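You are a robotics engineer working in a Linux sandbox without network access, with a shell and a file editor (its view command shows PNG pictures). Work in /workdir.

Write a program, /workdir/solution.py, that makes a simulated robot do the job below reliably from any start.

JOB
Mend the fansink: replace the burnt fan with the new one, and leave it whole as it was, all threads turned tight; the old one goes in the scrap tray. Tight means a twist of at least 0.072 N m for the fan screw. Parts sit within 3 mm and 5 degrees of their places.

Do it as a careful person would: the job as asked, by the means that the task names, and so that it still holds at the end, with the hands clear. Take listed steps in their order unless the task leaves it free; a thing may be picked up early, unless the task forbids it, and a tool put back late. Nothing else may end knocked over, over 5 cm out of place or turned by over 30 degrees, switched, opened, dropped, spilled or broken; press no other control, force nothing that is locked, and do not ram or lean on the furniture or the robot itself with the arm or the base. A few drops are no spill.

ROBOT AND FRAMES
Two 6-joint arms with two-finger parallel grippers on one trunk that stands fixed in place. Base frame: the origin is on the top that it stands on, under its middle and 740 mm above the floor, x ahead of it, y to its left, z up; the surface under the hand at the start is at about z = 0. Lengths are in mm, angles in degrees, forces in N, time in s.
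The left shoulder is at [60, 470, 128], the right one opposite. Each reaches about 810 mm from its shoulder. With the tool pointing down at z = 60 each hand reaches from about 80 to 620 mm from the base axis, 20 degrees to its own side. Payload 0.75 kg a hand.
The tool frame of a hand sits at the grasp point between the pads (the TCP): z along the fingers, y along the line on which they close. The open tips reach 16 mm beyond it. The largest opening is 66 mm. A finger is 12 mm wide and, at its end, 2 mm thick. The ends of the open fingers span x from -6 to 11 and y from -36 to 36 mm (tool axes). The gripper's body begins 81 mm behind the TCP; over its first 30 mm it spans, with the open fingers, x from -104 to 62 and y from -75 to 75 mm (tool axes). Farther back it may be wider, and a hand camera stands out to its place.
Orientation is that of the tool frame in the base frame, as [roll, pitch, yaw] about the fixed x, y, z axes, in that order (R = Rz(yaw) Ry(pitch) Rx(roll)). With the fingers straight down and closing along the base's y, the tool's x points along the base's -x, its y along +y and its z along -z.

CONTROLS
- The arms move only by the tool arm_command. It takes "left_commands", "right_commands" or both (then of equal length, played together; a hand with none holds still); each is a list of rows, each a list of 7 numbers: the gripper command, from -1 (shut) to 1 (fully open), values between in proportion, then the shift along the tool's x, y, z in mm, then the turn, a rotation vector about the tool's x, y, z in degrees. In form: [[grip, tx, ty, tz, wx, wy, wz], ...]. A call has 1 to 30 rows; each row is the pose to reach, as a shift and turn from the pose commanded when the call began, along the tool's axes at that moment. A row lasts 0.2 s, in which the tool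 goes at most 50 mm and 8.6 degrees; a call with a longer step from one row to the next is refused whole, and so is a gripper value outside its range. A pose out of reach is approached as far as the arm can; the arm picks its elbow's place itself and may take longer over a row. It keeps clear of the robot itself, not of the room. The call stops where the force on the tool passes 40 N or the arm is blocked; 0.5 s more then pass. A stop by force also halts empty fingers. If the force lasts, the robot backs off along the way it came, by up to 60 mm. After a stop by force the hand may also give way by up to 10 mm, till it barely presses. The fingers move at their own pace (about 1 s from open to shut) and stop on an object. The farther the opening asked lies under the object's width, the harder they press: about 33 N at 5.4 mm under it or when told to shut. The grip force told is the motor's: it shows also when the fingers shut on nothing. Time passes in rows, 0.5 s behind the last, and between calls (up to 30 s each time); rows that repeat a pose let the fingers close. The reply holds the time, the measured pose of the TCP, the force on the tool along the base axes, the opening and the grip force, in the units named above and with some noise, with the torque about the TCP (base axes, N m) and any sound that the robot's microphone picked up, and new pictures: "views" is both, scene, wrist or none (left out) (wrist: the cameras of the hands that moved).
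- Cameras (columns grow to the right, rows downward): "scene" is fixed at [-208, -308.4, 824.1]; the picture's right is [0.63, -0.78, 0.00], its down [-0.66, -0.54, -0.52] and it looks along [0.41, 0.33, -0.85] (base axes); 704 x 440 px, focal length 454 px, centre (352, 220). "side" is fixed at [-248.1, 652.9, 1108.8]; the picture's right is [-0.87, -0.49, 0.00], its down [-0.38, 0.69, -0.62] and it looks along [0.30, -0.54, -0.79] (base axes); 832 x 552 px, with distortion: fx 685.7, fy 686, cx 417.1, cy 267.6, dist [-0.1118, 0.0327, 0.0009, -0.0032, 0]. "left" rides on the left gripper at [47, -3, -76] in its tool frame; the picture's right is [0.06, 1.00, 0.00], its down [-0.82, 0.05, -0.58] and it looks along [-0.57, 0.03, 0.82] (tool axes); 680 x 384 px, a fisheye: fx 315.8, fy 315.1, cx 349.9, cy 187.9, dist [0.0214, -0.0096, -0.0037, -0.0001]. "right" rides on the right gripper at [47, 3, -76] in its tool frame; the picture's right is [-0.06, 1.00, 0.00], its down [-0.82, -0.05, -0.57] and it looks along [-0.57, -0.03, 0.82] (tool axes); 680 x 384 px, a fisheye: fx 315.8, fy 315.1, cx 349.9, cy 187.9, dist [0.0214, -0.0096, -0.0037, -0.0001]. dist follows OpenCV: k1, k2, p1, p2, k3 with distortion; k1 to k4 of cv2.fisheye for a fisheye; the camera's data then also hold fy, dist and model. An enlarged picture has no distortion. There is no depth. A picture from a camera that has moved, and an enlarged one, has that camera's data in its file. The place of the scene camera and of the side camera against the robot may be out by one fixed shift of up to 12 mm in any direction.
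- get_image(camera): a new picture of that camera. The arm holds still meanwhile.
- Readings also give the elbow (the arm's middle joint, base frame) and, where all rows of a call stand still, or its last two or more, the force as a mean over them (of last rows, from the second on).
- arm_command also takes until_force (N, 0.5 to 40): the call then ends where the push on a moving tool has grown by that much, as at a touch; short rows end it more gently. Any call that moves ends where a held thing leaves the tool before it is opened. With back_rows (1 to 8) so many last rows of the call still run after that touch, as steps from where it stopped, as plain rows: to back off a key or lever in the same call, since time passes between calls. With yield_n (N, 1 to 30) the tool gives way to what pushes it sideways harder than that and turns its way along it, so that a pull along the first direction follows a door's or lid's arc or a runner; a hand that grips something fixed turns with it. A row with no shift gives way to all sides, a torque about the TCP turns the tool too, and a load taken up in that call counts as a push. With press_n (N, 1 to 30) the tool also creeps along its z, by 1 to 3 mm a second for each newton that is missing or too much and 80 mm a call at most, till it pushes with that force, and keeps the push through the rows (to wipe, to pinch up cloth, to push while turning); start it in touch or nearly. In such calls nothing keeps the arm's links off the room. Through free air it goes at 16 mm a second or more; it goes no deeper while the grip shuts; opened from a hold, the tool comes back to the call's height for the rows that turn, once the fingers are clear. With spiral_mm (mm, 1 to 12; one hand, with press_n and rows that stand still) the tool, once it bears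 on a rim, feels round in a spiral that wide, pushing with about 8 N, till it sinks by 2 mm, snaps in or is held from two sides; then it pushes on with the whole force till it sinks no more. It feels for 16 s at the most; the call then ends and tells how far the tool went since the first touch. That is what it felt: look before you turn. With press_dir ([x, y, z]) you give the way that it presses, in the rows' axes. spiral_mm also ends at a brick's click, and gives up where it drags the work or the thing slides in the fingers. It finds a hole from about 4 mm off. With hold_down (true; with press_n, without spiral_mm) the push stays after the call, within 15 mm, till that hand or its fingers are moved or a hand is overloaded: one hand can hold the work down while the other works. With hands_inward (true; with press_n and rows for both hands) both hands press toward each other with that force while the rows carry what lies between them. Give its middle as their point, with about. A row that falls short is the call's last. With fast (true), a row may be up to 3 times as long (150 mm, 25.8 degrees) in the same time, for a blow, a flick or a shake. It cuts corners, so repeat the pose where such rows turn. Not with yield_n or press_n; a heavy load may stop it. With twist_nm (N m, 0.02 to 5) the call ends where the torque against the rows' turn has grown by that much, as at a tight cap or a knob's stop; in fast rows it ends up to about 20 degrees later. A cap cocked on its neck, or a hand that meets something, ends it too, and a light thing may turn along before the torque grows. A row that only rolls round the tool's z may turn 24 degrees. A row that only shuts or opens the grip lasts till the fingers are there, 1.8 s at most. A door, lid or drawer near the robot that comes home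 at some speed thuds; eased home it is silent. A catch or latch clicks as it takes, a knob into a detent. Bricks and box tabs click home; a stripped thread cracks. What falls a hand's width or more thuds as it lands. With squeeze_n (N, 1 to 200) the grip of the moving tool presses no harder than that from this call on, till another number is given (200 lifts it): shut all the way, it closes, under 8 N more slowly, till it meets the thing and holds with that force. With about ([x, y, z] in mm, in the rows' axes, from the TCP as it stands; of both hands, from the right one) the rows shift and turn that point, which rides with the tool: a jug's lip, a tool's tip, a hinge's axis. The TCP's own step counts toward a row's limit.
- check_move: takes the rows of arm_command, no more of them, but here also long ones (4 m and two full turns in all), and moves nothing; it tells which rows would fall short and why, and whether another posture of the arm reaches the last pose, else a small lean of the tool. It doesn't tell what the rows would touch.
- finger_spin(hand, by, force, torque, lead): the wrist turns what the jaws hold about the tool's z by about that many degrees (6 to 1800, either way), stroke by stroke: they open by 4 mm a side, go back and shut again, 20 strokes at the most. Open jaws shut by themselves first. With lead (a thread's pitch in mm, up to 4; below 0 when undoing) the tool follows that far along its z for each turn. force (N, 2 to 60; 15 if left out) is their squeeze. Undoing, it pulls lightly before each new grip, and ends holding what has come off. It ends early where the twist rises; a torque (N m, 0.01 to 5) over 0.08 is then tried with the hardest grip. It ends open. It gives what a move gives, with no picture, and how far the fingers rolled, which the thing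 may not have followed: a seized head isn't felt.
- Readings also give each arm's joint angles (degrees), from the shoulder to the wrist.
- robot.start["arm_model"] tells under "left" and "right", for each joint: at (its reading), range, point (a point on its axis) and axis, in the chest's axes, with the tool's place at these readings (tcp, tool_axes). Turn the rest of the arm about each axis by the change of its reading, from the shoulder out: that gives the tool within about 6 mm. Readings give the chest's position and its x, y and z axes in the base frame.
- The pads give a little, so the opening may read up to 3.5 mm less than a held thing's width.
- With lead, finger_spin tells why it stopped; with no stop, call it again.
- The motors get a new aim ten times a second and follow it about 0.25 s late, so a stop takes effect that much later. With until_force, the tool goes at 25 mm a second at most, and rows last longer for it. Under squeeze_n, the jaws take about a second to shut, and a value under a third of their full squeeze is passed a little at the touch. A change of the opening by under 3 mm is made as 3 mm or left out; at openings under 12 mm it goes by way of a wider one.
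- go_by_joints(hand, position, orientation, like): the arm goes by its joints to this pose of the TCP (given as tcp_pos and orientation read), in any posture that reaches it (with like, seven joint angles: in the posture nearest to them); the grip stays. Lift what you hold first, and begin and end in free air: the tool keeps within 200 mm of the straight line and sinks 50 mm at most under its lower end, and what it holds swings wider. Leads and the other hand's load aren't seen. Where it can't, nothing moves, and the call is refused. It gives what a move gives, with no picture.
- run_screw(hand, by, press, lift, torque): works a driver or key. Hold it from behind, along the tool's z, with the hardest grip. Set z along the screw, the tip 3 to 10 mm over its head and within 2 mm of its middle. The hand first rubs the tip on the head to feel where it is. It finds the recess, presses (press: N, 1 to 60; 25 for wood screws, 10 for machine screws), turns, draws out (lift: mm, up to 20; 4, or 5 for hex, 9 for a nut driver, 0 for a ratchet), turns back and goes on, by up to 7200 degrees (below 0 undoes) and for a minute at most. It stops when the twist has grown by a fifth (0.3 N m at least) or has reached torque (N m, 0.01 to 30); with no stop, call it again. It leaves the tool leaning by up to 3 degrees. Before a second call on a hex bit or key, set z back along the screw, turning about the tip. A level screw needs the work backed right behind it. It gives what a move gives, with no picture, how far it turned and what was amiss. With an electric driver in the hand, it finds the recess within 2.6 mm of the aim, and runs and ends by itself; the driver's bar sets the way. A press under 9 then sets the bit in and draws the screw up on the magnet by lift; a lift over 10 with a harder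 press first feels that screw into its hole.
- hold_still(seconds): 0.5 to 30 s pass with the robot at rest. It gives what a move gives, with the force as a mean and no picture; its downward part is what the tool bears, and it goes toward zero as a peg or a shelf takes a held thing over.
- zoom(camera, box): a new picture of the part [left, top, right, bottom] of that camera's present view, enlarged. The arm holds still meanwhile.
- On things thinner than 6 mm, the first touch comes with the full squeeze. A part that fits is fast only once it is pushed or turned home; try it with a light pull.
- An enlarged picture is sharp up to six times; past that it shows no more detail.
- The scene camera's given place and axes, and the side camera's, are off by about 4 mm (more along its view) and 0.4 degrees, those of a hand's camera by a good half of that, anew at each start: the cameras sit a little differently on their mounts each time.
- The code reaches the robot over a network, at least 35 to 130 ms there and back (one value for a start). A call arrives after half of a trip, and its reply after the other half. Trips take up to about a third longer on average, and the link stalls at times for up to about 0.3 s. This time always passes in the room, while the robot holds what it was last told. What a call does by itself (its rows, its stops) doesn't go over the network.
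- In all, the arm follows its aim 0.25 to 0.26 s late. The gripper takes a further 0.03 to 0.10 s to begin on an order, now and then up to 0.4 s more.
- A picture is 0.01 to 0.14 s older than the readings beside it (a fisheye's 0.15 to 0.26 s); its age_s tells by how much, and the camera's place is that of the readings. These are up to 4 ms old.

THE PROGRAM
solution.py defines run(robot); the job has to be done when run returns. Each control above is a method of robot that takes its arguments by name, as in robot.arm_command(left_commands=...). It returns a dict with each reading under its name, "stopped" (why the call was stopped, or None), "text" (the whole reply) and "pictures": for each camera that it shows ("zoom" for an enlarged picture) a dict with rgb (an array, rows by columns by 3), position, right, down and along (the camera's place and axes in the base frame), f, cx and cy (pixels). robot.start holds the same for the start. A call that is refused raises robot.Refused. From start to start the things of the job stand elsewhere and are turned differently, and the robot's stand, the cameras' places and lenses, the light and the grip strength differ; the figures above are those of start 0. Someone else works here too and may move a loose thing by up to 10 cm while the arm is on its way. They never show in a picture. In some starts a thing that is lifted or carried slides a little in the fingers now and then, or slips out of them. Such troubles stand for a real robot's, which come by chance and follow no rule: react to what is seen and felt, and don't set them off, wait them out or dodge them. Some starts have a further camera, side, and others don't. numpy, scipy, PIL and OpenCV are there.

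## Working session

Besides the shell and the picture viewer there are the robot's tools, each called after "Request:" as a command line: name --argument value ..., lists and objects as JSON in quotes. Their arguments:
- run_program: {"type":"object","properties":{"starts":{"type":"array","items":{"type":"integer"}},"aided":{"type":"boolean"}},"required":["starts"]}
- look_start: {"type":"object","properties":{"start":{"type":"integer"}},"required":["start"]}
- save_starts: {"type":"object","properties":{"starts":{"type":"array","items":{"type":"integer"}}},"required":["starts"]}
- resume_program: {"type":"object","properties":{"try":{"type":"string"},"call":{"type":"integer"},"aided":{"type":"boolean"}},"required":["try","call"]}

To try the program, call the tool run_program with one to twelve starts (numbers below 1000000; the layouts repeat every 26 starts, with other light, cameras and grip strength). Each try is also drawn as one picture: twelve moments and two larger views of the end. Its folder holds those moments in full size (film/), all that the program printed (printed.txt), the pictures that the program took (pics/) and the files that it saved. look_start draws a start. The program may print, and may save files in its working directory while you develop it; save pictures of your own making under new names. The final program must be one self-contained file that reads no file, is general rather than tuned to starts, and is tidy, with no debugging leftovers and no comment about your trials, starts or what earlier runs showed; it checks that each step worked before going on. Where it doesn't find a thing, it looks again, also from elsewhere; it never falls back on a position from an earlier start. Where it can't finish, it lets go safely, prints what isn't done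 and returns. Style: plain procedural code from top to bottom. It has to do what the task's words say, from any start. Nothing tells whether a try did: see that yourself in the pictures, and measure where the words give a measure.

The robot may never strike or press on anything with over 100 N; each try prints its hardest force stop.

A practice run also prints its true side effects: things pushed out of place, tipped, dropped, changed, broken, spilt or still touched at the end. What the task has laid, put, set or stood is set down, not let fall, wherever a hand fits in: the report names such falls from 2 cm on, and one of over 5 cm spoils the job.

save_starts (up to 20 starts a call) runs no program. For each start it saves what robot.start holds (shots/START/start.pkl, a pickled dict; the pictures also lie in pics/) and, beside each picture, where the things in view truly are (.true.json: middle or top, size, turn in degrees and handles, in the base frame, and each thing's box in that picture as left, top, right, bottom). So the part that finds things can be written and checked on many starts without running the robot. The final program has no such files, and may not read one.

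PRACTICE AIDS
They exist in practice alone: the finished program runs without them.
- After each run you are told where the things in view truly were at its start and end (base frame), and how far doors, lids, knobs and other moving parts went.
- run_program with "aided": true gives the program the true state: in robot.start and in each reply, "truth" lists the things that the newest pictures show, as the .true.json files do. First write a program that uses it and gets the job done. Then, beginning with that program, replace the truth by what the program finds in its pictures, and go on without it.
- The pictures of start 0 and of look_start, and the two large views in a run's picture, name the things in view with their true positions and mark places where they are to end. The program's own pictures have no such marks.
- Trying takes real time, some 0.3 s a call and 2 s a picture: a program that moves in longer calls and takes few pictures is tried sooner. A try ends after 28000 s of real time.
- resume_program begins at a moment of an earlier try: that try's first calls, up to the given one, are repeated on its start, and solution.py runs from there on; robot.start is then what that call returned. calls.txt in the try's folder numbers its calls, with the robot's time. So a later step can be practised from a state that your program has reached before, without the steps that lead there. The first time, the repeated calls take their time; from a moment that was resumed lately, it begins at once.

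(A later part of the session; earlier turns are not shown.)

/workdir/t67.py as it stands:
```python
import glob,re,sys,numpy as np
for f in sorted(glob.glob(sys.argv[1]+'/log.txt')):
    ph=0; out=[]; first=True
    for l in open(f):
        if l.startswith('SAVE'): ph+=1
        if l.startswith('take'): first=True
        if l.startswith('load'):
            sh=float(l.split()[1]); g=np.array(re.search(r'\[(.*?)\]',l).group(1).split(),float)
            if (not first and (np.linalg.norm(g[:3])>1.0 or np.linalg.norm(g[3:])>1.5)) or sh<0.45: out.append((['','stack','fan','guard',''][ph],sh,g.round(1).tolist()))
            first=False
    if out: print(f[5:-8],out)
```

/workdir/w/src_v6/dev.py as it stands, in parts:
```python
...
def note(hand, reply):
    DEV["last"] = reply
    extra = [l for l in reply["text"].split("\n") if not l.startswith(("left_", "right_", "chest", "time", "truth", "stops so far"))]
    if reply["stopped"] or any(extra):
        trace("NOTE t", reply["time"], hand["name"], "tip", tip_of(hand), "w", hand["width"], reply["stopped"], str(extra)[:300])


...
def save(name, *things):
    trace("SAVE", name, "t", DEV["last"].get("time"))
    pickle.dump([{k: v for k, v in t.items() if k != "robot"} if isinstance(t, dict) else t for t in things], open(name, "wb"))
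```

```bash
cd /workdir; cat > w/probe.py <<'E'
def run(robot):
    s = robot.start
    print("\n".join(l for l in s["text"].split("\n") if not l.startswith(("chest", "truth")) and "joint" not in l and "elbow" not in l)[:1200])
    for cam in ("left", "right"):
        r = robot.get_image(camera=cam)
        for t in r.get("truth", []):
            if t["name"] in ("fan screw", "server heat sink", "finger guard", "burnt fan", "new fan"):
                print(cam, {k: v for k, v in t.items() if k in ("name", "centre", "yaw", "tilt")})
E
cp w/probe.py solution.py; cut -c1-170 runs/057_start98/calls.txt | sed -n '140,216p' | tr '\n' ';'; ls runs/057_start98/pics | grep png | tr '\n' ' '; grep -n "NOTE\|LOST" runs/058_start9*/log.txt | cut -c1-250
```

```text
140 212.1 s arm_command;141 213.0 s arm_command;142 213.8 s arm_command;143 216.7 s arm_command;144 218.1 s arm_command;145 220.9 s arm_command;146 221.7 s arm_command;147 222.6 s arm_command;148 225.4 s arm_command;149 226.9 s arm_command;150 228.0 s hold_still;151 228.1 s zoom;152 229.4 s hold_still;153 229.6 s zoom;154 231.1 s arm_command;155 232.5 s arm_command;156 237.6 s arm_command;157 240.2 s arm_command;158 241.4 s hold_still;159 241.5 s zoom;160 244.5 s arm_command;161 245.6 s hold_still;162 245.8 s zoom;163 250.3 s arm_command;164 251.4 s hold_still;165 251.7 s zoom;166 253.1 s arm_command;167 254.4 s arm_command;168 255.5 s hold_still;169 255.6 s zoom;170 256.5 s arm_command;171 257.5 s arm_command;172 258.3 s arm_command;173 259.2 s arm_command;174 260.0 s arm_command;175 260.9 s arm_command;176 261.7 s arm_command;177 263.7 s arm_command;178 264.8 s hold_still;179 265.0 s zoom;180 265.9 s arm_command;181 266.7 s arm_command;182 267.6 s arm_command;183 268.4 s arm_command;184 269.4 s arm_command;185 270.3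 s arm_command;186 271.1 s arm_command;187 272.0 s arm_command;188 272.8 s arm_command;189 273.9 s arm_command;190 274.7 s arm_command;191 275.8 s hold_still;192 276.0 s zoom;193 278.4 s arm_command;194 279.5 s arm_command;195 281.5 s arm_command;196 282.6 s arm_command;197 283.7 s hold_still;198 283.9 s zoom;199 286.6 s arm_command;200 287.7 s hold_still;201 287.9 s zoom;202 294.6 s arm_command;203 295.7 s hold_still;204 295.9 s zoom;205 298.6 s arm_command;206 299.8 s hold_still;207 299.9 s zoom;208 306.5 s arm_command;209 307.6 s hold_still;210 307.8 s zoom;211 309.6 s arm_command;212 311.2 s arm_command;213 313.1 s arm_command;214 314.3 s arm_command;215 316.0 s arm_command;216 316.9 s arm_command;000_left.png 000_right.png 000_scene.png 000_side.png 006_zoom.png 009_zoom.png 013_zoom.png 016_zoom.png 021_zoom.png 032_zoom.png 037_zoom.png 087_zoom.png 089_zoom.png 096_zoom.png 110_zoom.png 116_zoom.png 181_zoom.png 183_zoom.png 190_zoom.png 194_zoom.png 197_zoom.png 201_zoom.png 212_zoom.png 226_zoom.png 232_zoom.png 236_zoom.png 239_zoom.png 242_zoom.png 246_zoom.png runs/058_start95/log.txt:1:NOTE t 1.0 left tip [304.12 180.44 306.6 ] w 65.9 None ["left joints allow a turn about the tool's z of: [220.0, -120.0]"]
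runs/058_start95/log.txt:2:NOTE t 2.6 right tip [ 319.86 -141.21  307.5 ] w 65.9 None ["right joints allow a turn about the tool's z of: [120.0, -220.0]"]
runs/058_start95/log.txt:3:NOTE t 4.4 left tip [116.27 219.48 303.4 ] w 65.9 None ["left joints allow a turn about the tool's z of: [250.0, -90.0]"]
runs/058_start95/log.txt:6:NOTE t 7.7 right tip [ 119.45 -222.06  300.1 ] w 65.9 None ["right joints allow a turn about the tool's z of: [90.0, -250.0]"]
runs/058_start95/log.txt:10:NOTE t 11.9 right tip [111.48  -2.24 118.2 ] w 65.9 None ["right joints allow a turn about the tool's z of: [90.0, -250.0]"]
runs/058_start95/log.txt:14:NOTE t 14.3 right tip [111.7   -2.07 105.42] w 65.9 None ["right joints allow a turn about the tool's z of: [90.0, -250.0]"]
runs/058_start95/log.txt:20:NOTE t 17.5 right tip [110.92  -3.44 105.41] w 16.3 None ["right joints allow a turn about the tool's z of: [90.0, -260.0]"]
runs/058_start95/log.txt:21:NOTE t 20.5 right tip [135.43 -23.56  82.66] w 16.3 None ["right joints allow a turn about the tool's z of: [10.0, -330.0]"]
runs/058_start95/log.txt:26:NOTE t 22.7 right tip [134.16 -26.23  80.64] w 16.3 None ["right joints allow a turn about the tool's z of: [10.0, -330.0]"]
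runs/058_start95/log.txt:29:NOTE t 23.4 right tip [133.66 -26.9   79.85] w 16.3 None ["right joints allow a turn about the tool's z of: [10.0, -330.0]"]
runs/058_start95/log.txt:31:NOTE t 24.2 right tip [133.46 -27.01  75.96] w 16.3 None ["right joints allow a turn about the tool's z of: [10.0, -330.0]"]
runs/058_start95/log.txt:33:NOTE t 25.0 right tip [134.95 -27.87  72.36] w 16.3 None ["right joints allow a turn about the tool's z of: [10.0, -330.0]"]
runs/058_start95/log.txt:35:NOTE t 25.8 right tip [133.97 -27.35  71.36] w 16.3 None ["right joints allow a turn about the tool's z of: [10.0, -330.0]"]
runs/058_start95/log.txt:39:NOTE t 28.6 right tip [133.46 -27.37  71.26] w 7.4 None ["right joints allow a turn about the tool's z of: [40.0, -300.0]"]
runs/058_start95/log.txt:41:NOTE t 30.2 right tip [132.88 -28.85  71.25] w 16.3 None ["right joints allow a turn about the tool's z of: [10.0, -330.0]"]
runs/058_start95/log.txt:46:NOTE t 32.2 right tip [133.01 -28.55  71.45] w 16.3 None ["right joints allow a turn about the tool's z of: [10.0, -330.0]"]
runs/058_start95/log.txt:48:NOTE t 33.0 right tip [134.03 -26.96  71.56] w 16.3 None ["right joints allow a turn about the tool's z of: [10.0, -330.0]"]
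runs/058_start95/log.txt:50:NOTE t 35.7 right tip [133.67 -27.67  71.86] w 7.4 None ["right joints allow a turn about the tool's z of: [180.0, -170.0]"]
runs/058_start95/log.txt:52:NOTE t 38.3 right tip [132.52 -27.03  72.16] w 16.3 None ["right joints allow a turn about the tool's z of: [10.0, -330.0]"]
runs/058_start95/log.txt:54:NOTE t 39.1 right tip [133.65 -26.29  72.16] w 16.3 None ["right joints allow a turn about the tool's z of: [10.0, -330.0]"]
runs/058_start95/log.txt:56:NOTE t 39.9 right tip [133.99 -25.76  71.97] w 16.3 None ["right joints allow a turn about the tool's z of: [10.0, -330.0]"]
runs/058_start95/log.txt:58:NOTE t 40.6 right tip [133.88 -26.72  71.66] w 16.3 None ["right joints allow a turn about the tool's z of: [10.0, -330.0]"]
runs/058_start95/log.txt:60:NOTE t 43.4 right tip [133.72 -26.59  71.96] w 7.8 None ["right joints allow a turn about the tool's z of: [180.0, -170.0]"]
runs/058_start95/log.txt:62:NOTE t 46.2 right tip [133.16 -27.01  71.26] w 15.9 None ["right joints allow a turn about the tool's z of: [10.0, -330.0]"]
runs/058_start95/log.txt:63:NOTE t 49.2 right tip [133.38 -27.82  71.26] w 7.8 None ["right joints allow a turn about the tool's z of: [180.0, -170.0]"]
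runs/058_start95/log.txt:65:NOTE t 52.1 right tip [130.83 -29.27  69.85] w 15.9 None ["right joints allow a turn about the tool's z of: [10.0, -330.0]"]
runs/058_start95/log.txt:67:NOTE t 52.8 right tip [133.39 -27.48  71.36] w 15.9 None ["right joints allow a turn about the tool's z of: [10.0, -330.0]"]
runs/058_start95/log.txt:69:NOTE t 55.8 right tip [133.82 -27.38  72.36] w 7.4 None ["right joints allow a turn about the tool's z of: [180.0, -170.0]"]
runs/058_start95/log.txt:71:NOTE t 58.4 right tip [133.72 -28.14  72.56] w 16.3 None ["right joints allow a turn about the tool's z of: [10.0, -330.0]"]
runs/058_start95/log.txt:73:NOTE t 59.2 right tip [133.37 -26.61  72.46] w 16.3 None ["right joints allow a turn about the tool's z of: [10.0, -330.0]"]
runs/058_start95/log.txt:75:NOTE t 60.0 right tip [133.53 -27.47  72.06] w 16.3 None ["right joints allow a turn about the tool's z of: [10.0, -330.0]"]
runs/058_start95/log.txt:77:NOTE t 62.8 right tip [133.48 -26.81  72.56] w 7.4 None ["right joints allow a turn about the tool's z of: [180.0, -170.0]"]
runs/058_start95/log.txt:79:NOTE t 65.5 right tip [134.21 -27.67  71.76] w 15.5 None ["right joints allow a turn about the tool's z of: [10.0, -330.0]"]
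runs/058_start95/log.txt:80:NOTE t 68.3 right tip [133.69 -27.32  72.06] w 7.8 None ["right joints allow a turn about the tool's z of: [180.0, -170.0]"]
runs/058_start95/log.txt:82:NOTE t 71.3 right tip [134.24 -27.56  71.97] w 15.5 None ["right joints allow a turn about the tool's z of: [10.0, -330.0]"]
runs/058_start95/log.txt:83:NOTE t 74.1 right tip [133.75 -27.42  72.17] w 7.8 None ["right joints allow a turn about the tool's z of: [180.0, -170.0]"]
runs/058_start95/log.txt:85:NOTE t 76.9 right tip [133.86 -28.18  71.67] w 15.9 None ["right joints allow a turn about the tool's z of: [10.0, -330.0]"]
runs/058_start95/log.txt:86:NOTE t 79.6 right tip [133.58 -27.29  72.17] w 7.8 None ["right joints allow a turn about the tool's z of: [180.0, -170.0]"]
runs/058_start95/log.txt:88:NOTE t 82.4 right tip [133.97 -28.25  70.97] w 15.9 None ["right joints allow a turn about the tool's z of: [10.0, -330.0]"]
runs/058_start95/log.txt:90:NOTE t 83.2 right tip [133.64 -28.22  70.77] w 15.9 None ["right joints allow a turn about the tool's z of: [10.0, -330.0]"]
runs/058_start95/log.txt:92:NOTE t 84.0 right tip [133.31 -29.3   70.86] w 15.9 None ["right joints allow a turn about the tool's z of: [10.0, -330.0]"]
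runs/058_start95/log.txt:94:NOTE t 84.8 right tip [132.64 -27.69  72.26] w 15.9 None ["right joints allow a turn about the tool's z of: [10.0, -330.0]"]
runs/058_start95/log.txt:96:NOTE t 85.6 right tip [133.76 -26.66  72.96] w 15.9 None ["right joints allow a turn about the tool's z of: [10.0, -330.0]"]
runs/058_start95/log.txt:98:NOTE t 88.3 right tip [133.74 -28.25  73.85] w 7.4 None ["right joints allow a turn about the tool's z of: [180.0, -170.0]"]
runs/058_start95/log.txt:100:NOTE t 91.2 right tip [133.97 -26.76  74.16] w 16.3 None ["right joints allow a turn about the tool's z of: [10.0, -330.0]"]
runs/058_start95/log.txt:102:NOTE t 92.0 right tip [134.03 -25.11  74.17] w 16.3 None ["right joints allow a turn about the tool's z of: [10.0, -330.0]"]
runs/058_start95/log.txt:104:NOTE t 92.7 right tip [134.22 -26.73  72.86] w 16.3 None ["right joints allow a turn about the tool's z of: [10.0, -330.0]"]
runs/058_start95/log.txt:106:NOTE t 93.5 right tip [133.25 -26.4   72.67] w 16.3 None ["right joints allow a turn about the tool's z of: [10.0, -330.0]"]
runs/058_start95/log.txt:108:NOTE t 94.3 right tip [133.42 -26.41  72.56] w 16.3 None ["right joints allow a turn about the tool's z of: [10.0, -330.0]"]
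runs/058_start95/log.txt:110:NOTE t 97.1 right tip [133.67 -27.03  73.06] w 7.8 None ["right joints allow a turn about the tool's z of: [180.0, -170.0]"]
runs/058_start95/log.txt:112:NOTE t 99.9 right tip [134.55 -27.7   73.06] w 15.9 None ["right joints allow a turn about the tool's z of: [10.0, -330.0]"]
runs/058_start95/log.txt:118:NOTE t 103.8 right tip [134.26 -28.83  87.83] w 15.9 None ["right joints allow a turn about the tool's z of: [10.0, -330.0]"]
runs/058_start95/log.txt:119:NOTE t 105.0 right tip [134.46 -28.71  88.63] w 15.9 None ["right joints allow a turn about the tool's z of: [10.0, -330.0]"]
runs/058_start95/log.txt:120:NOTE t 110.4 right tip [87.69 23.92 83.89] w 15.9 None ["right joints allow a turn about the tool's z of: [170.0, -90.0]"]
runs/058_start95/log.txt:125:NOTE t 112.5 right tip [87.05 25.24 83.68] w 15.9 None ["right joints allow a turn about the tool's z of: [170.0, -80.0]"]
runs/058_start95/log.txt:127:NOTE t 113.2 right tip [86.33 22.05 79.95] w 15.9 None ["right joints allow a turn about the tool's z of: [170.0, -80.0]"]
runs/058_start95/log.txt:129:NOTE t 114.0 right tip [86.47 24.12 79.57] w 15.9 None ["right joints allow a turn about the tool's z of: [170.0, -90.0]"]
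runs/058_start95/log.txt:132:NOTE t 114.8 right tip [85.33 25.1  79.67] w 15.9 None ["right joints allow a turn about the tool's z of: [170.0, -90.0]"]
runs/058_start95/log.txt:134:NOTE t 115.6 right tip [86.04 22.87 75.97] w 15.9 None ["right joints allow a turn about the tool's z of: [170.0, -80.0]"]
runs/058_start95/log.txt:136:NOTE t 116.4 right tip [86.23 22.39 72.97] w 15.9 None ["right joints allow a turn about the tool's z of: [170.0, -80.0]"]
runs/058_start95/log.txt:138:NOTE t 117.2 right tip [86.1  23.62 70.28] w 15.9 None ["right joints allow a turn about the tool's z of: [170.0, -80.0]"]
runs/058_start95/log.txt:140:NOTE t 117.9 right tip [86.38 21.02 70.96] w 15.9 None ["right joints allow a turn about the tool's z of: [170.0, -80.0]"]
runs/058_start95/log.txt:142:NOTE t 118.7 right tip [86.18 24.91 71.09] w 15.9 None ["right joints allow a turn about the tool's z of: [170.0, -80.0]"]
runs/058_start95/log.txt:144:NOTE t 119.5 right tip [85.74 22.85 70.77] w 15.9 None ["right joints allow a turn about the tool's z of: [170.0, -80.0]"]
runs/058_start95/log.txt:148:NOTE t 122.2 right tip [85.8  22.63 70.97] w 15.9 None ["right joints allow a turn about the tool's z of: [140.0, -110.0]"]
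runs/058_start95/log.txt:149:NOTE t 123.8 right tip [85.69 22.12 71.07] w 7.4 None ["right joints allow a turn about the tool's z of: [170.0, -80.0]"]
runs/058_start95/log.txt:151:NOTE t 125.2 right tip [85.7  22.12 70.97] w 16.3 None ["right joints allow a turn about the tool's z of: [170.0, -80.0]"]
runs/058_start95/log.txt:155:NOTE t 129.0 right tip [85.58 21.78 70.96] w 16.3 None ["right joints allow a turn about the tool's z of: [10.0, -250.0]"]
runs/058_start95/log.txt:157:NOTE t 129.9 right tip [85.81 22.54 71.17] w 16.3 None ["right joints allow a turn about the tool's z of: [10.0, -250.0]"]
runs/058_start95/log.txt:159:NOTE t 132.7 right tip [86.02 23.2  71.27] w 7.4 None ["right joints allow a turn about the tool's z of: [170.0, -80.0]"]
runs/058_start95/log.txt:161:NOTE t 134.1 right tip [86.22 23.19 71.27] w 16.3 None ["right joints allow a turn about the tool's z of: [170.0, -80.0]"]
runs/058_start95/log.txt:162:NOTE t 136.6 right tip [86.2  22.88 70.77] w 16.3 None ["right joints allow a turn about the tool's z of: [10.0, -250.0]"]
runs/058_start95/log.txt:163:NOTE t 139.4 right tip [85.7  23.43 71.37] w 7.8 None ["right joints allow a turn about the tool's z of: [170.0, -80.0]"]
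runs/058_start95/log.txt:165:NOTE t 140.8 right tip [85.58 23.63 71.57] w 15.5 None ["right joints allow a turn about the tool's z of: [170.0, -80.0]"]
runs/058_start95/log.txt:166:NOTE t 143.5 right tip [85.51 23.09 72.07] w 15.5 None ["right joints allow a turn about the tool's z of: [10.0, -250.0]"]
runs/058_start95/log.txt:167:NOTE t 146.2 right tip [85.28 22.78 72.47] w 7.4 None ["right joints allow a turn about the tool's z of: [170.0, -80.0]"]
runs/058_start95/log.txt:169:NOTE t 147.6 right tip [85.29 22.68 72.57] w 16.3 None ["right joints allow a turn about the tool's z of: [170.0, -80.0]"]
runs/058_start95/log.txt:170:NOTE t 150.2 right tip [85.69 23.26 72.67] w 16.3 None ["right joints allow a turn about the tool's z of: [10.0, -250.0]"]
runs/058_start95/log.txt:172:NOTE t 151.0 right tip [85.28 23.62 72.47] w 16.3 None ["right joints allow a turn about the tool's z of: [10.0, -250.0]"]
runs/058_start95/log.txt:174:NOTE t 151.8 right tip [86.04 23.39 72.37] w 16.3 None ["right joints allow a turn about the tool's z of: [10.0, -250.0]"]
runs/058_start95/log.txt:176:NOTE t 152.5 right tip [85.93 22.99 71.47] w 16.3 None ["right joints allow a turn about the tool's z of: [10.0, -250.0]"]
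runs/058_start95/log.txt:178:NOTE t 155.3 right tip [85.51 22.81 72.37] w 7.4 None ["right joints allow a turn about the tool's z of: [170.0, -80.0]"]
runs/058_start95/log.txt:180:NOTE t 156.7 right tip [85.61 22.47 71.37] w 16.3 None ["right joints allow a turn about the tool's z of: [170.0, -80.0]"]
runs/058_start95/log.txt:181:NOTE t 159.3 right tip [85.83 22.26 71.27] w 16.3 None ["right joints allow a turn about the tool's z of: [10.0, -250.0]"]
runs/058_start95/log.txt:182:NOTE t 162.1 right tip [85.72 23.16 71.87] w 7.8 None ["right joints allow a turn about the tool's z of: [170.0, -80.0]"]
< truncated lines 86-1437 >
...ight tip [  -2.13 -241.56  143.71] w 65.6 None ["right joints allow a turn about the tool's z of: [100.0, -250.0]"]
runs/058_start99/log.txt:973:NOTE t 705.2 right tip [  -3.81 -238.69   88.28] w 65.6 None ["right joints allow a turn about the tool's z of: [100.0, -250.0]"]
runs/058_start99/log.txt:977:NOTE t 707.3 right tip [  -3.5  -238.68   85.08] w 65.6 None ["right joints allow a turn about the tool's z of: [100.0, -250.0]"]
runs/058_start99/log.txt:979:NOTE t 708.1 right tip [  -3.69 -238.98   82.88] w 65.6 None ["right joints allow a turn about the tool's z of: [100.0, -250.0]"]
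runs/058_start99/log.txt:981:NOTE t 708.9 right tip [  -4.05 -239.13   81.69] w 65.6 None ["right joints allow a turn about the tool's z of: [100.0, -250.0]"]
runs/058_start99/log.txt:983:NOTE t 710.8 right tip [  -3.05 -238.88   82.19] w 26.9 None ["right joints allow a turn about the tool's z of: [100.0, -250.0]"]
runs/058_start99/log.txt:987:NOTE t 713.2 right tip [  -3.13 -238.25   84.59] w 26.9 None ["right joints allow a turn about the tool's z of: [100.0, -250.0]"]
runs/058_start99/log.txt:989:NOTE t 714.0 right tip [  -2.92 -238.58   88.98] w 26.9 None ["right joints allow a turn about the tool's z of: [100.0, -250.0]"]
runs/058_start99/log.txt:991:NOTE t 714.8 right tip [  -2.62 -238.58   92.89] w 26.9 None ["right joints allow a turn about the tool's z of: [100.0, -250.0]"]
runs/058_start99/log.txt:993:NOTE t 715.6 right tip [  -3.02 -238.38   96.17] w 26.9 None ["right joints allow a turn about the tool's z of: [100.0, -250.0]"]
runs/058_start99/log.txt:995:NOTE t 716.4 right tip [  -2.74 -237.99   99.27] w 26.9 None ["right joints allow a turn about the tool's z of: [100.0, -250.0]"]
runs/058_start99/log.txt:997:NOTE t 717.2 right tip [  -2.96 -238.27  102.88] w 26.9 None ["right joints allow a turn about the tool's z of: [100.0, -250.0]"]
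runs/058_start99/log.txt:999:NOTE t 718.0 right tip [  -2.45 -238.77  106.08] w 26.9 None ["right joints allow a turn about the tool's z of: [100.0, -250.0]"]
runs/058_start99/log.txt:1001:NOTE t 718.9 right tip [  -1.47 -240.82  108.55] w 26.9 None ["right joints allow a turn about the tool's z of: [100.0, -250.0]"]
runs/058_start99/log.txt:1003:NOTE t 719.7 right tip [  -2.18 -239.63  112.25] w 26.9 None ["right joints allow a turn about the tool's z of: [100.0, -250.0]"]
runs/058_start99/log.txt:1005:NOTE t 720.5 right tip [  -2.58 -239.17  114.74] w 26.9 None ["right joints allow a turn about the tool's z of: [100.0, -250.0]"]
runs/058_start99/log.txt:1007:NOTE t 721.3 right tip [  -3.01 -238.15  115.25] w 26.9 None ["right joints allow a turn about the tool's z of: [100.0, -250.0]"]
runs/058_start99/log.txt:1009:NOTE t 723.3 right tip [  -2.14 -238.04  190.66] w 26.9 None ["right joints allow a turn about the tool's z of: [100.0, -250.0]"]
runs/058_start99/log.txt:1010:NOTE t 727.4 right tip [138.44 -25.28 165.47] w 26.9 None ["right joints allow a turn about the tool's z of: [150.0, -200.0]"]
runs/058_start99/log.txt:1016:NOTE t 730.0 right tip [137.88 -26.05 161.77] w 26.9 None ["right joints allow a turn about the tool's z of: [150.0, -200.0]"]
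runs/058_start99/log.txt:1018:NOTE t 730.8 right tip [137.49 -27.22 157.36] w 26.9 None ["right joints allow a turn about the tool's z of: [150.0, -200.0]"]
runs/058_start99/log.txt:1020:NOTE t 731.6 right tip [136.88 -26.99 155.86] w 26.9 None ["right joints allow a turn about the tool's z of: [150.0, -200.0]"]
runs/058_start99/log.txt:1022:NOTE t 732.4 right tip [137.1  -27.31 154.96] w 26.9 None ["right joints allow a turn about the tool's z of: [150.0, -200.0]"]
runs/058_start99/log.txt:1024:NOTE t 733.2 right tip [137.29 -25.44 155.61] w 26.9 None ["right joints allow a turn about the tool's z of: [150.0, -200.0]"]
runs/058_start99/log.txt:1026:NOTE t 734.1 right tip [137.02 -27.55 156.2 ] w 26.9 None ["right joints allow a turn about the tool's z of: [150.0, -200.0]"]
runs/058_start99/log.txt:1033:NOTE t 736.5 right tip [137.33 -26.84 153.64] w 26.9 None ["right joints allow a turn about the tool's z of: [150.0, -200.0]"]
runs/058_start99/log.txt:1035:NOTE t 737.3 right tip [137.97 -27.02 151.93] w 26.9 None ["right joints allow a turn about the tool's z of: [150.0, -200.0]"]
runs/058_start99/log.txt:1037:NOTE t 738.1 right tip [137.47 -27.99 151.62] w 26.9 None ["right joints allow a turn about the tool's z of: [150.0, -200.0]"]
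runs/058_start99/log.txt:1039:NOTE t 739.3 right tip [137.16 -27.79 149.71] w 26.9 None ["right joints allow a turn about the tool's z of: [150.0, -200.0]"]
runs/058_start99/log.txt:1041:NOTE t 740.5 right tip [137.23 -27.54 149.6 ] w 26.9 None ["right joints allow a turn about the tool's z of: [150.0, -200.0]"]
runs/058_start99/log.txt:1043:NOTE t 746.4 right tip [137.39 -27.26 148.4 ] w 26.9 stopped in row 23 (right hand): the torque grew by the amount asked; the commanded pose is now the measured one ["right joints allow a turn about the tool's z of: [70.
runs/058_start99/log.txt:1045:NOTE t 747.6 right tip [137.4  -27.24 148.4 ] w 26.9 None ["right joints allow a turn about the tool's z of: [70.0, -270.0]"]
runs/058_start99/log.txt:1047:NOTE t 748.8 right tip [137.23 -27.24 148.4 ] w 26.9 stopped in row 3 (right hand): the torque grew by the amount asked; the commanded pose is now the measured one ["right joints allow a turn about the tool's z of: [70.0
runs/058_start99/log.txt:1049:NOTE t 750.0 right tip [137.23 -27.24 148.4 ] w 26.9 None ["right joints allow a turn about the tool's z of: [70.0, -280.0]"]
runs/058_start99/log.txt:1051:NOTE t 751.3 right tip [137.22 -27.26 148.4 ] w 26.9 stopped in row 3 (right hand): the torque grew by the amount asked; the commanded pose is now the measured one ["right joints allow a turn about the tool's z of: [60.0
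runs/058_start99/log.txt:1057:NOTE t 753.7 right tip [137.48 -27.39 149.51] w 26.9 None ["right joints allow a turn about the tool's z of: [60.0, -280.0]"]
runs/058_start99/log.txt:1059:NOTE t 754.5 right tip [137.68 -27.49 150.01] w 26.9 None ["right joints allow a turn about the tool's z of: [60.0, -280.0]"]
runs/058_start99/log.txt:1061:NOTE t 755.3 right tip [137.31 -28.85 155.33] w 26.9 None ["right joints allow a turn about the tool's z of: [60.0, -280.0]"]
runs/058_start99/log.txt:1063:NOTE t 756.1 right tip [136.89 -29.3  157.84] w 26.9 None ["right joints allow a turn about the tool's z of: [60.0, -280.0]"]
runs/058_start99/log.txt:1065:NOTE t 757.2 right tip [137.42 -29.85 170.65] w 26.9 None ["right joints allow a turn about the tool's z of: [60.0, -280.0]"]
runs/058_start99/log.txt:1066:NOTE t 761.2 right tip [ 87.97  21.   168.8 ] w 26.9 None ["right joints allow a turn about the tool's z of: [170.0, -170.0]"]
runs/058_start99/log.txt:1072:NOTE t 763.8 right tip [ 87.66  22.83 167.31] w 26.9 None ["right joints allow a turn about the tool's z of: [170.0, -170.0]"]
runs/058_start99/log.txt:1074:NOTE t 764.6 right tip [ 87.99  22.72 167.22] w 26.9 None ["right joints allow a turn about the tool's z of: [170.0, -170.0]"]
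runs/058_start99/log.txt:1076:NOTE t 765.4 right tip [ 88.2   20.31 161.58] w 26.9 None ["right joints allow a turn about the tool's z of: [170.0, -170.0]"]
runs/058_start99/log.txt:1078:NOTE t 766.2 right tip [ 86.93  19.17 157.56] w 26.9 None ["right joints allow a turn about the tool's z of: [170.0, -170.0]"]
runs/058_start99/log.txt:1080:NOTE t 767.0 right tip [ 87.03  19.17 155.66] w 26.9 None ["right joints allow a turn about the tool's z of: [170.0, -170.0]"]
runs/058_start99/log.txt:1082:NOTE t 767.8 right tip [ 87.72  20.39 153.08] w 26.9 None ["right joints allow a turn about the tool's z of: [170.0, -170.0]"]
runs/058_start99/log.txt:1084:NOTE t 768.6 right tip [ 87.82  20.39 153.48] w 26.9 None ["right joints allow a turn about the tool's z of: [170.0, -170.0]"]
runs/058_start99/log.txt:1086:NOTE t 769.5 right tip [ 87.47  21.67 157.03] w 26.9 None ["right joints allow a turn about the tool's z of: [170.0, -170.0]"]
runs/058_start99/log.txt:1088:NOTE t 770.3 right tip [ 87.5   20.81 157.42] w 26.9 None ["right joints allow a turn about the tool's z of: [170.0, -170.0]"]
runs/058_start99/log.txt:1095:NOTE t 772.8 right tip [ 88.28  20.37 154.52] w 26.9 None ["right joints allow a turn about the tool's z of: [170.0, -170.0]"]
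runs/058_start99/log.txt:1097:NOTE t 773.6 right tip [ 88.28  20.03 151.41] w 26.9 None ["right joints allow a turn about the tool's z of: [170.0, -170.0]"]
runs/058_start99/log.txt:1099:NOTE t 774.4 right tip [ 87.82  20.79 152.43] w 26.9 None ["right joints allow a turn about the tool's z of: [170.0, -170.0]"]
runs/058_start99/log.txt:1101:NOTE t 775.6 right tip [ 88.33  21.61 149.02] w 26.9 None ["right joints allow a turn about the tool's z of: [170.0, -170.0]"]
runs/058_start99/log.txt:1103:NOTE t 776.9 right tip [ 88.32  21.69 149.01] w 26.9 None ["right joints allow a turn about the tool's z of: [170.0, -170.0]"]
runs/058_start99/log.txt:1105:NOTE t 778.1 right tip [ 88.22  21.78 149.01] w 26.9 None ["right joints allow a turn about the tool's z of: [170.0, -170.0]"]
runs/058_start99/log.txt:1107:NOTE t 782.0 right tip [ 89.24  22.88 148.01] w 26.9 stopped in row 15 (right hand): the torque grew by the amount asked; the commanded pose is now the measured one ["right joints allow a turn about the tool's z of: [120
runs/058_start99/log.txt:1109:NOTE t 783.3 right tip [ 89.24  22.88 148.01] w 26.9 None ["right joints allow a turn about the tool's z of: [120.0, -220.0]"]
runs/058_start99/log.txt:1111:NOTE t 784.5 right tip [ 89.33  22.85 148.01] w 26.9 stopped in row 3 (right hand): the torque grew by the amount asked; the commanded pose is now the measured one ["right joints allow a turn about the tool's z of: [120.
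runs/058_start99/log.txt:1113:NOTE t 785.7 right tip [ 89.23  22.85 148.01] w 26.9 None ["right joints allow a turn about the tool's z of: [120.0, -230.0]"]
runs/058_start99/log.txt:1115:NOTE t 786.9 right tip [ 89.33  22.76 148.01] w 26.9 stopped in row 3 (right hand): the torque grew by the amount asked; the commanded pose is now the measured one ["right joints allow a turn about the tool's z of: [110.
runs/058_start99/log.txt:1121:NOTE t 789.4 right tip [ 88.38  22.31 148.6 ] w 26.9 None ["right joints allow a turn about the tool's z of: [110.0, -230.0]"]
runs/058_start99/log.txt:1123:NOTE t 790.2 right tip [ 88.5   22.29 150.61] w 26.9 None ["right joints allow a turn about the tool's z of: [110.0, -230.0]"]
runs/058_start99/log.txt:1125:NOTE t 791.0 right tip [ 88.6   21.62 152.71] w 26.9 None ["right joints allow a turn about the tool's z of: [110.0, -230.0]"]
runs/058_start99/log.txt:1127:NOTE t 791.8 right tip [ 88.3   21.17 154.42] w 26.9 None ["right joints allow a turn about the tool's z of: [110.0, -230.0]"]
runs/058_start99/log.txt:1129:NOTE t 792.6 right tip [ 88.29  21.2  158.24] w 26.9 None ["right joints allow a turn about the tool's z of: [110.0, -230.0]"]
runs/058_start99/log.txt:1131:NOTE t 793.6 right tip [ 88.41  21.6  169.36] w 26.9 None ["right joints allow a turn about the tool's z of: [110.0, -230.0]"]
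runs/058_start99/log.txt:1132:NOTE t 794.6 right tip [ 88.66  21.33 194.68] w 26.9 None ["right joints allow a turn about the tool's z of: [110.0, -230.0]"]
runs/058_start99/log.txt:1135:NOTE t 800.9 right tip [   1.99 -235.11  123.92] w 26.9 None ["right joints allow a turn about the tool's z of: [100.0, -250.0]"]
runs/058_start99/log.txt:1140:NOTE t 803.3 right tip [  -2.22 -236.8   120.6 ] w 26.9 None ["right joints allow a turn about the tool's z of: [100.0, -250.0]"]
runs/058_start99/log.txt:1142:NOTE t 804.1 right tip [  -4.48 -236.61  117.6 ] w 26.9 None ["right joints allow a turn about the tool's z of: [100.0, -250.0]"]
runs/058_start99/log.txt:1144:NOTE t 804.9 right tip [  -4.49 -237.23  114.6 ] w 26.9 None ["right joints allow a turn about the tool's z of: [100.0, -250.0]"]
runs/058_start99/log.txt:1146:NOTE t 805.7 right tip [  -4.03 -236.83  112.7 ] w 26.9 None ["right joints allow a turn about the tool's z of: [100.0, -250.0]"]
runs/058_start99/log.txt:1151:NOTE t 808.1 right tip [  -4.43 -236.44  110.2 ] w 26.9 None ["right joints allow a turn about the tool's z of: [100.0, -250.0]"]
runs/058_start99/log.txt:1153:NOTE t 808.9 right tip [  -4.53 -236.54  109.01] w 26.9 None ["right joints allow a turn about the tool's z of: [100.0, -250.0]"]
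runs/058_start99/log.txt:1155:NOTE t 809.7 right tip [  -4.63 -236.45  107.01] w 26.9 None ["right joints allow a turn about the tool's z of: [100.0, -250.0]"]
runs/058_start99/log.txt:1157:NOTE t 810.6 right tip [  -4.21 -237.04  104.81] w 26.9 None ["right joints allow a turn about the tool's z of: [100.0, -250.0]"]
runs/058_start99/log.txt:1159:NOTE t 811.4 right tip [  -4.01 -237.07  102.91] w 26.9 None ["right joints allow a turn about the tool's z of: [100.0, -250.0]"]
runs/058_start99/log.txt:1161:NOTE t 812.2 right tip [  -3.81 -236.77  101.91] w 26.9 None ["right joints allow a turn about the tool's z of: [100.0, -250.0]"]
runs/058_start99/log.txt:1167:NOTE t 814.6 right tip [  -3.71 -237.05   99.02] w 26.9 None ["right joints allow a turn about the tool's z of: [100.0, -250.0]"]
runs/058_start99/log.txt:1169:NOTE t 815.4 right tip [  -3.8  -237.15   96.33] w 26.9 None ["right joints allow a turn about the tool's z of: [100.0, -250.0]"]
runs/058_start99/log.txt:1171:NOTE t 816.3 right tip [  -3.62 -237.24   92.64] w 26.9 None ["right joints allow a turn about the tool's z of: [100.0, -250.0]"]
runs/058_start99/log.txt:1173:NOTE t 817.1 right tip [  -3.82 -237.25   89.64] w 26.9 None ["right joints allow a turn about the tool's z of: [100.0, -250.0]"]
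runs/058_start99/log.txt:1175:NOTE t 818.0 right tip [  -3.8  -237.28   86.94] w 26.9 None ["right joints allow a turn about the tool's z of: [100.0, -250.0]"]
runs/058_start99/log.txt:1177:NOTE t 818.8 right tip [  -3.69 -237.08   84.45] w 26.9 None ["right joints allow a turn about the tool's z of: [100.0, -250.0]"]
runs/058_start99/log.txt:1179:NOTE t 819.6 right tip [  -3.78 -237.38   82.55] w 26.9 None ["right joints allow a turn about the tool's z of: [100.0, -250.0]"]
runs/058_start99/log.txt:1182:NOTE t 821.2 right tip [  -4.64 -237.63   82.16] w 65.6 None ["right joints allow a turn about the tool's z of: [100.0, -250.0]"]
runs/058_start99/log.txt:1183:NOTE t 823.6 right tip [  -4.39 -238.81  149.56] w 65.6 None ["right joints allow a turn about the tool's z of: [100.0, -250.0]"]
runs/058_start99/log.txt:1186:NOTE t 827.7 right tip [111.71  -4.26 100.88] w 65.6 None ["right joints allow a turn about the tool's z of: [90.0, -250.0]"]
runs/058_start99/log.txt:1191:NOTE t 830.4 right tip [110.59  -5.99 125.21] w 65.6 None ["right joints allow a turn about the tool's z of: [90.0, -250.0]"]
runs/058_start99/log.txt:1192:NOTE t 833.3 right tip [ 122.43 -268.46  251.44] w 65.6 None ["right joints allow a turn about the tool's z of: [100.0, -250.0]"]
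```

Request:
resume_program --try "057_start99" --call 170 --aided true

```text
start 99: the program ran to its end; ended at 251 s after 2 calls; force stops 0; side effects: fc burnt is still touched; picture: runs/059_start99/film.png
truly, at the start (base frame, mm): server heat sink middle [110.0, 0.0, 39.0], turned -90.0 degrees; new fan middle [142.0, -141.0, 13.0], turned -59.0 degrees; finger guard middle [110.0, 0.0, 66.0], turned -90.0 degrees; burnt fan middle [110.0, 0.0, 51.0], turned -90.0 degrees; scrap tray top [5.0, 248.0, 4.0], turned -85.0 degrees; fansink leaflet middle [341.0, 231.0, 133.0], turned -89.0 degrees; cold plate leaflet middle [336.0, -210.0, 133.0], turned 90.0 degrees; hex driver middle [602.0, 340.0, 69.0], turned 90.0 degrees; copper base plate middle [580.0, -160.0, 9.0], turned 90.0 degrees; hose fitting middle [615.0, 224.0, 23.0], turned 90.0 degrees; manifold block middle [580.0, -305.0, 8.0], turned 90.0 degrees; fibre gasket middle [685.0, -160.0, 18.0], turned 90.0 degrees; scrap tray middle [5.0, 248.0, 18.0], turned -85.0 degrees; short cross screwdriver middle [-10.0, -233.0, 69.0], turned -90.0 degrees; skived fin insert middle [695.0, -25.0, 7.0], turned 90.0 degrees; skived fin insert middle [695.0, 50.0, 7.0], turned 90.0 degrees
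truly, at the end (base frame, mm): server heat sink middle [110.0, 0.0, 39.0], turned -90.0 degrees; new fan middle [142.0, -141.0, 13.0], turned -59.0 degrees; finger guard middle [110.0, 0.0, 67.0], turned -90.0 degrees; fan screw middle [85.0, 25.0, 57.0], turned 145.0 degrees; fan screw middle [134.0, -24.0, 57.0], turned 153.0 degrees; burnt fan middle [109.0, 0.0, 51.0], turned -90.0 degrees; scrap tray top [5.0, 248.0, 4.0], turned -85.0 degrees; short cross screwdriver middle [-10.0, -233.0, 69.0], turned -90.0 degrees; scrap tray middle [5.0, 248.0, 18.0], turned -85.0 degrees; cold plate leaflet middle [336.0, -210.0, 133.0], turned 90.0 degrees; fansink leaflet middle [341.0, 231.0, 133.0], turned -89.0 degrees
1.41 times; it has an f, cx and cy of its own
left {'name': 'server heat sink', 'centre': [110.0, 0.0, 39.0], 'yaw': -90.0, 'tilt': 0}
left {'name': 'new fan', 'centre': [142.0, -141.0, 13.0], 'yaw': -59.0, 'tilt': 0}
left {'name': 'finger guard', 'centre': [110.0, 0.0, 67.0], 'yaw': -90.0, 'tilt': 0}
left {'name': 'fan screw', 'centre': [85.0, 25.0, 57.0], 'yaw': 145.0, 'tilt': 0}
left {'name': 'fan screw', 'centre': [134.0, -24.0, 57.0], 'yaw': 153.0, 'tilt': 0}
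left {'name': 'burnt fan', 'centre': [109.0, 0.0, 51.0], 'yaw': -90.0, 'tilt': 0}
right {'name': 'server heat sink', 'centre': [110.0, 0.0, 39.0], 'yaw': -90.0, 'tilt': 0}
right {'name': 'new fan', 'centre': [142.0, -141.0, 13.0], 'yaw': -59.0, 'tilt': 0}
right {'name': 'finger guard', 'centre': [110.0, 0.0, 67.0], 'yaw': -90.0, 'tilt': 0}
right {'name': 'fan screw', 'centre': [85.0, 25.0, 57.0], 'yaw': 145.0, 'tilt': 0}
right {'name': 'fan screw', 'centre': [134.0, -24.0, 57.0], 'yaw': 153.0, 'tilt': 0}
right {'name': 'burnt fan', 'centre': [109.0, 0.0, 51.0], 'yaw': -90.0, 'tilt': 0}
```

```bash
cd /workdir; sed -i 's/if not l.startswith(("left_", "right_", "chest", "time", "truth", "stops so far"))/if not l.startswith(("left_", "right_", "chest", "time", "truth", "stops so far", "left joints allow", "right joints allow"))/' src/dev.py
cat > w/probe.py <<'E'
def run(robot):
    s = robot.start
    print({k: s[k] for k in ("time", "stopped", "left_tcp_pos", "left_orientation", "left_contact_force", "left_wrist_torque", "left_gripper_width") if k in s})
    r = robot.get_image(camera="left")
    print([(t["name"][-6:], t["centre"], t["yaw"], t["tilt"]) for t in r.get("truth", []) if t["name"] in ("fan screw", "server heat sink", "finger guard", "burnt fan")])
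E
cp w/probe.py solution.py
```

```text
(no output)
```

Request:
resume_program --try "057_start99" --call 177 --aided true

```text
start 99: the program ran to its end; ended at 256 s after 1 calls; force stops 0; side effects: none; picture: runs/060_start99/film.png
truly, at the start (base frame, mm): server heat sink middle [110.0, 0.0, 39.0], turned -90.0 degrees; new fan middle [142.0, -141.0, 13.0], turned -59.0 degrees; finger guard middle [110.0, 0.0, 66.0], turned -90.0 degrees; burnt fan middle [110.0, 0.0, 51.0], turned -90.0 degrees; scrap tray top [5.0, 248.0, 4.0], turned -85.0 degrees; fansink leaflet middle [341.0, 231.0, 133.0], turned -89.0 degrees; cold plate leaflet middle [336.0, -210.0, 133.0], turned 90.0 degrees; hex driver middle [602.0, 340.0, 69.0], turned 90.0 degrees; copper base plate middle [580.0, -160.0, 9.0], turned 90.0 degrees; hose fitting middle [615.0, 224.0, 23.0], turned 90.0 degrees; manifold block middle [580.0, -305.0, 8.0], turned 90.0 degrees; fibre gasket middle [685.0, -160.0, 18.0], turned 90.0 degrees; scrap tray middle [5.0, 248.0, 18.0], turned -85.0 degrees; short cross screwdriver middle [-10.0, -233.0, 69.0], turned -90.0 degrees; skived fin insert middle [695.0, -25.0, 7.0], turned 90.0 degrees; skived fin insert middle [695.0, 50.0, 7.0], turned 90.0 degrees
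truly, at the end (base frame, mm): server heat sink middle [110.0, 0.0, 39.0], turned -90.0 degrees; new fan middle [142.0, -141.0, 13.0], turned -59.0 degrees; finger guard middle [110.0, 0.0, 67.0], turned -90.0 degrees; fan screw middle [85.0, 25.0, 57.0], turned 146.0 degrees; fan screw middle [134.0, -24.0, 57.0], turned 158.0 degrees; burnt fan middle [110.0, 0.0, 51.0], turned -90.0 degrees; scrap tray top [5.0, 248.0, 4.0], turned -85.0 degrees; short cross screwdriver middle [-10.0, -233.0, 69.0], turned -90.0 degrees; scrap tray middle [5.0, 248.0, 18.0], turned -85.0 degrees; cold plate leaflet middle [336.0, -210.0, 133.0], turned 90.0 degrees; fansink leaflet middle [341.0, 231.0, 133.0], turned -89.0 degrees
{'time': 256.1, 'stopped': None, 'left_tcp_pos': [109.1, 4.2, 92.2], 'left_orientation': [-179.3, -3.1, -177.1], 'left_contact_force': [-0.1, -1.9, -7.0], 'left_wrist_torque': [-0.34, -0.15, -0.02], 'left_gripper_width': 60.5}
[('t sink', [110.0, 0.0, 39.0], -90.0, 0), (' guard', [110.0, 0.0, 67.0], -90.0, 0), (' screw', [85.0, 25.0, 57.0], 146.0, 0), (' screw', [134.0, -24.0, 57.0], 158.0, 0), ('nt fan', [110.0, 0.0, 51.0], -90.0, 0)]
```

Request:
resume_program --try "057_start99" --call 175 --aided true

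```text
start 99: the program ran to its end; ended at 255 s after 1 calls; force stops 0; side effects: fc burnt is still touched; picture: runs/061_start99/film.png
truly, at the start (base frame, mm): server heat sink middle [110.0, 0.0, 39.0], turned -90.0 degrees; new fan middle [142.0, -141.0, 13.0], turned -59.0 degrees; finger guard middle [110.0, 0.0, 66.0], turned -90.0 degrees; burnt fan middle [110.0, 0.0, 51.0], turned -90.0 degrees; scrap tray top [5.0, 248.0, 4.0], turned -85.0 degrees; fansink leaflet middle [341.0, 231.0, 133.0], turned -89.0 degrees; cold plate leaflet middle [336.0, -210.0, 133.0], turned 90.0 degrees; hex driver middle [602.0, 340.0, 69.0], turned 90.0 degrees; copper base plate middle [580.0, -160.0, 9.0], turned 90.0 degrees; hose fitting middle [615.0, 224.0, 23.0], turned 90.0 degrees; manifold block middle [580.0, -305.0, 8.0], turned 90.0 degrees; fibre gasket middle [685.0, -160.0, 18.0], turned 90.0 degrees; scrap tray middle [5.0, 248.0, 18.0], turned -85.0 degrees; short cross screwdriver middle [-10.0, -233.0, 69.0], turned -90.0 degrees; skived fin insert middle [695.0, -25.0, 7.0], turned 90.0 degrees; skived fin insert middle [695.0, 50.0, 7.0], turned 90.0 degrees
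truly, at the end (base frame, mm): server heat sink middle [110.0, 0.0, 39.0], turned -90.0 degrees; new fan middle [142.0, -141.0, 13.0], turned -59.0 degrees; finger guard middle [110.0, 1.0, 85.0], turned -90.0 degrees; fan screw middle [86.0, 25.0, 72.0], turned 144.0 degrees; fan screw middle [134.0, -24.0, 73.0], turned 153.0 degrees; burnt fan middle [110.0, 0.0, 69.0], turned -90.0 degrees; scrap tray top [5.0, 248.0, 4.0], turned -85.0 degrees; short cross screwdriver middle [-10.0, -233.0, 69.0], turned -90.0 degrees; scrap tray middle [5.0, 248.0, 18.0], turned -85.0 degrees; cold plate leaflet middle [336.0, -210.0, 133.0], turned 90.0 degrees; fansink leaflet middle [341.0, 231.0, 133.0], turned -89.0 degrees
{'time': 254.5, 'stopped': None, 'left_tcp_pos': [109.3, 3.4, 86.3], 'left_orientation': [-179.1, -3.0, -177.0], 'left_contact_force': [1.0, -8.6, -5.3], 'left_wrist_torque': [-0.27, -0.12, 0.0], 'left_gripper_width': 59.2}
[('t sink', [110.0, 0.0, 39.0], -90.0, 0), (' guard', [110.0, 1.0, 85.0], -90.0, 1), (' screw', [86.0, 25.0, 72.0], 144.0, 1), (' screw', [134.0, -24.0, 73.0], 153.0, 1), ('nt fan', [110.0, 0.0, 69.0], -90.0, 1)]
```

Request:
resume_program --try "057_start99" --call 217 --aided true

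```text
start 99: the program ran to its end; ended at 300 s after 1 calls; force stops 0; side effects: fc burnt is still touched; picture: runs/062_start99/film.png
truly, at the start (base frame, mm): server heat sink middle [110.0, 0.0, 39.0], turned -90.0 degrees; new fan middle [142.0, -141.0, 13.0], turned -59.0 degrees; finger guard middle [110.0, 0.0, 66.0], turned -90.0 degrees; burnt fan middle [110.0, 0.0, 51.0], turned -90.0 degrees; scrap tray top [5.0, 248.0, 4.0], turned -85.0 degrees; fansink leaflet middle [341.0, 231.0, 133.0], turned -89.0 degrees; cold plate leaflet middle [336.0, -210.0, 133.0], turned 90.0 degrees; hex driver middle [602.0, 340.0, 69.0], turned 90.0 degrees; copper base plate middle [580.0, -160.0, 9.0], turned 90.0 degrees; hose fitting middle [615.0, 224.0, 23.0], turned 90.0 degrees; manifold block middle [580.0, -305.0, 8.0], turned 90.0 degrees; fibre gasket middle [685.0, -160.0, 18.0], turned 90.0 degrees; scrap tray middle [5.0, 248.0, 18.0], turned -85.0 degrees; short cross screwdriver middle [-10.0, -233.0, 69.0], turned -90.0 degrees; skived fin insert middle [695.0, -25.0, 7.0], turned 90.0 degrees; skived fin insert middle [695.0, 50.0, 7.0], turned 90.0 degrees
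truly, at the end (base frame, mm): server heat sink middle [110.0, -1.0, 51.0], turned -90.0 degrees; new fan middle [142.0, -141.0, 13.0], turned -59.0 degrees; finger guard middle [110.0, -1.0, 82.0], turned -90.0 degrees; fan screw middle [86.0, 24.0, 69.0], turned 146.0 degrees; fan screw middle [135.0, -25.0, 69.0], turned 158.0 degrees; burnt fan middle [110.0, 0.0, 66.0], turned -90.0 degrees; scrap tray top [5.0, 248.0, 4.0], turned -85.0 degrees; short cross screwdriver middle [-10.0, -233.0, 69.0], turned -90.0 degrees; scrap tray middle [5.0, 248.0, 18.0], turned -85.0 degrees; cold plate leaflet middle [336.0, -210.0, 133.0], turned 90.0 degrees; fansink leaflet middle [341.0, 231.0, 133.0], turned -89.0 degrees
{'time': 300.1, 'stopped': None, 'left_tcp_pos': [110.3, 2.5, 82.1], 'left_orientation': [-179.5, -3.0, -176.3], 'left_contact_force': [0.2, -3.3, -12.4], 'left_wrist_torque': [-0.35, -0.06, -0.02], 'left_gripper_width': 59.2}
[('t sink', [110.0, -1.0, 51.0], -90.0, 0), (' guard', [110.0, -1.0, 82.0], -90.0, 0), (' screw', [86.0, 24.0, 69.0], 146.0, 0), (' screw', [135.0, -25.0, 69.0], 158.0, 0), ('nt fan', [110.0, 0.0, 66.0], -90.0, 0)]
```

```bash
cd /workdir; grep -l "LOST" runs/*/log.txt | while read f; do echo $f $(grep -c LOST $f) $(grep -m2 LOST $f | cut -c1-60); done; echo; python3 t67.py 'runs/058_start*' | cut -c1-200 | head -20; ls -d runs/*/ | wc -l; python3 - <<'E'
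from PIL import Image, ImageDraw
import glob
fs=sorted(glob.glob('runs/057_start98/pics/*_zoom.png'))
fs=[f for f in fs if int(f.split('/')[-1][:3])>=212][:6]
W=430;H=430
im=Image.new('RGB',(W*3,H*2))
for k,f in enumerate(fs):
    a=Image.open(f); a.thumbnail((W,H)); ImageDraw.Draw(a).text((2,2),f.split('/')[-1][:3],fill='red')
    im.paste(a,((k%3)*W,(k//3)*H))
im.save('w/a.png')
E
```

```text
runs/019_start2/log.txt 4 LOST the fingers missed a part LOST a part slipped out of the fingers
runs/020_start17/log.txt 1 LOST a part is not where it was
runs/022_start2/log.txt 2 LOST a part slipped out of the fingers LOST a part is not where it was
runs/023_start37/log.txt 1 LOST a part slipped out of the fingers
runs/037_start60/log.txt 1 LOST a part is not where it was
runs/055_start77/log.txt 1 LOST a part is not where it was
runs/055_start79/log.txt 1 LOST a part is not where it was

136
```

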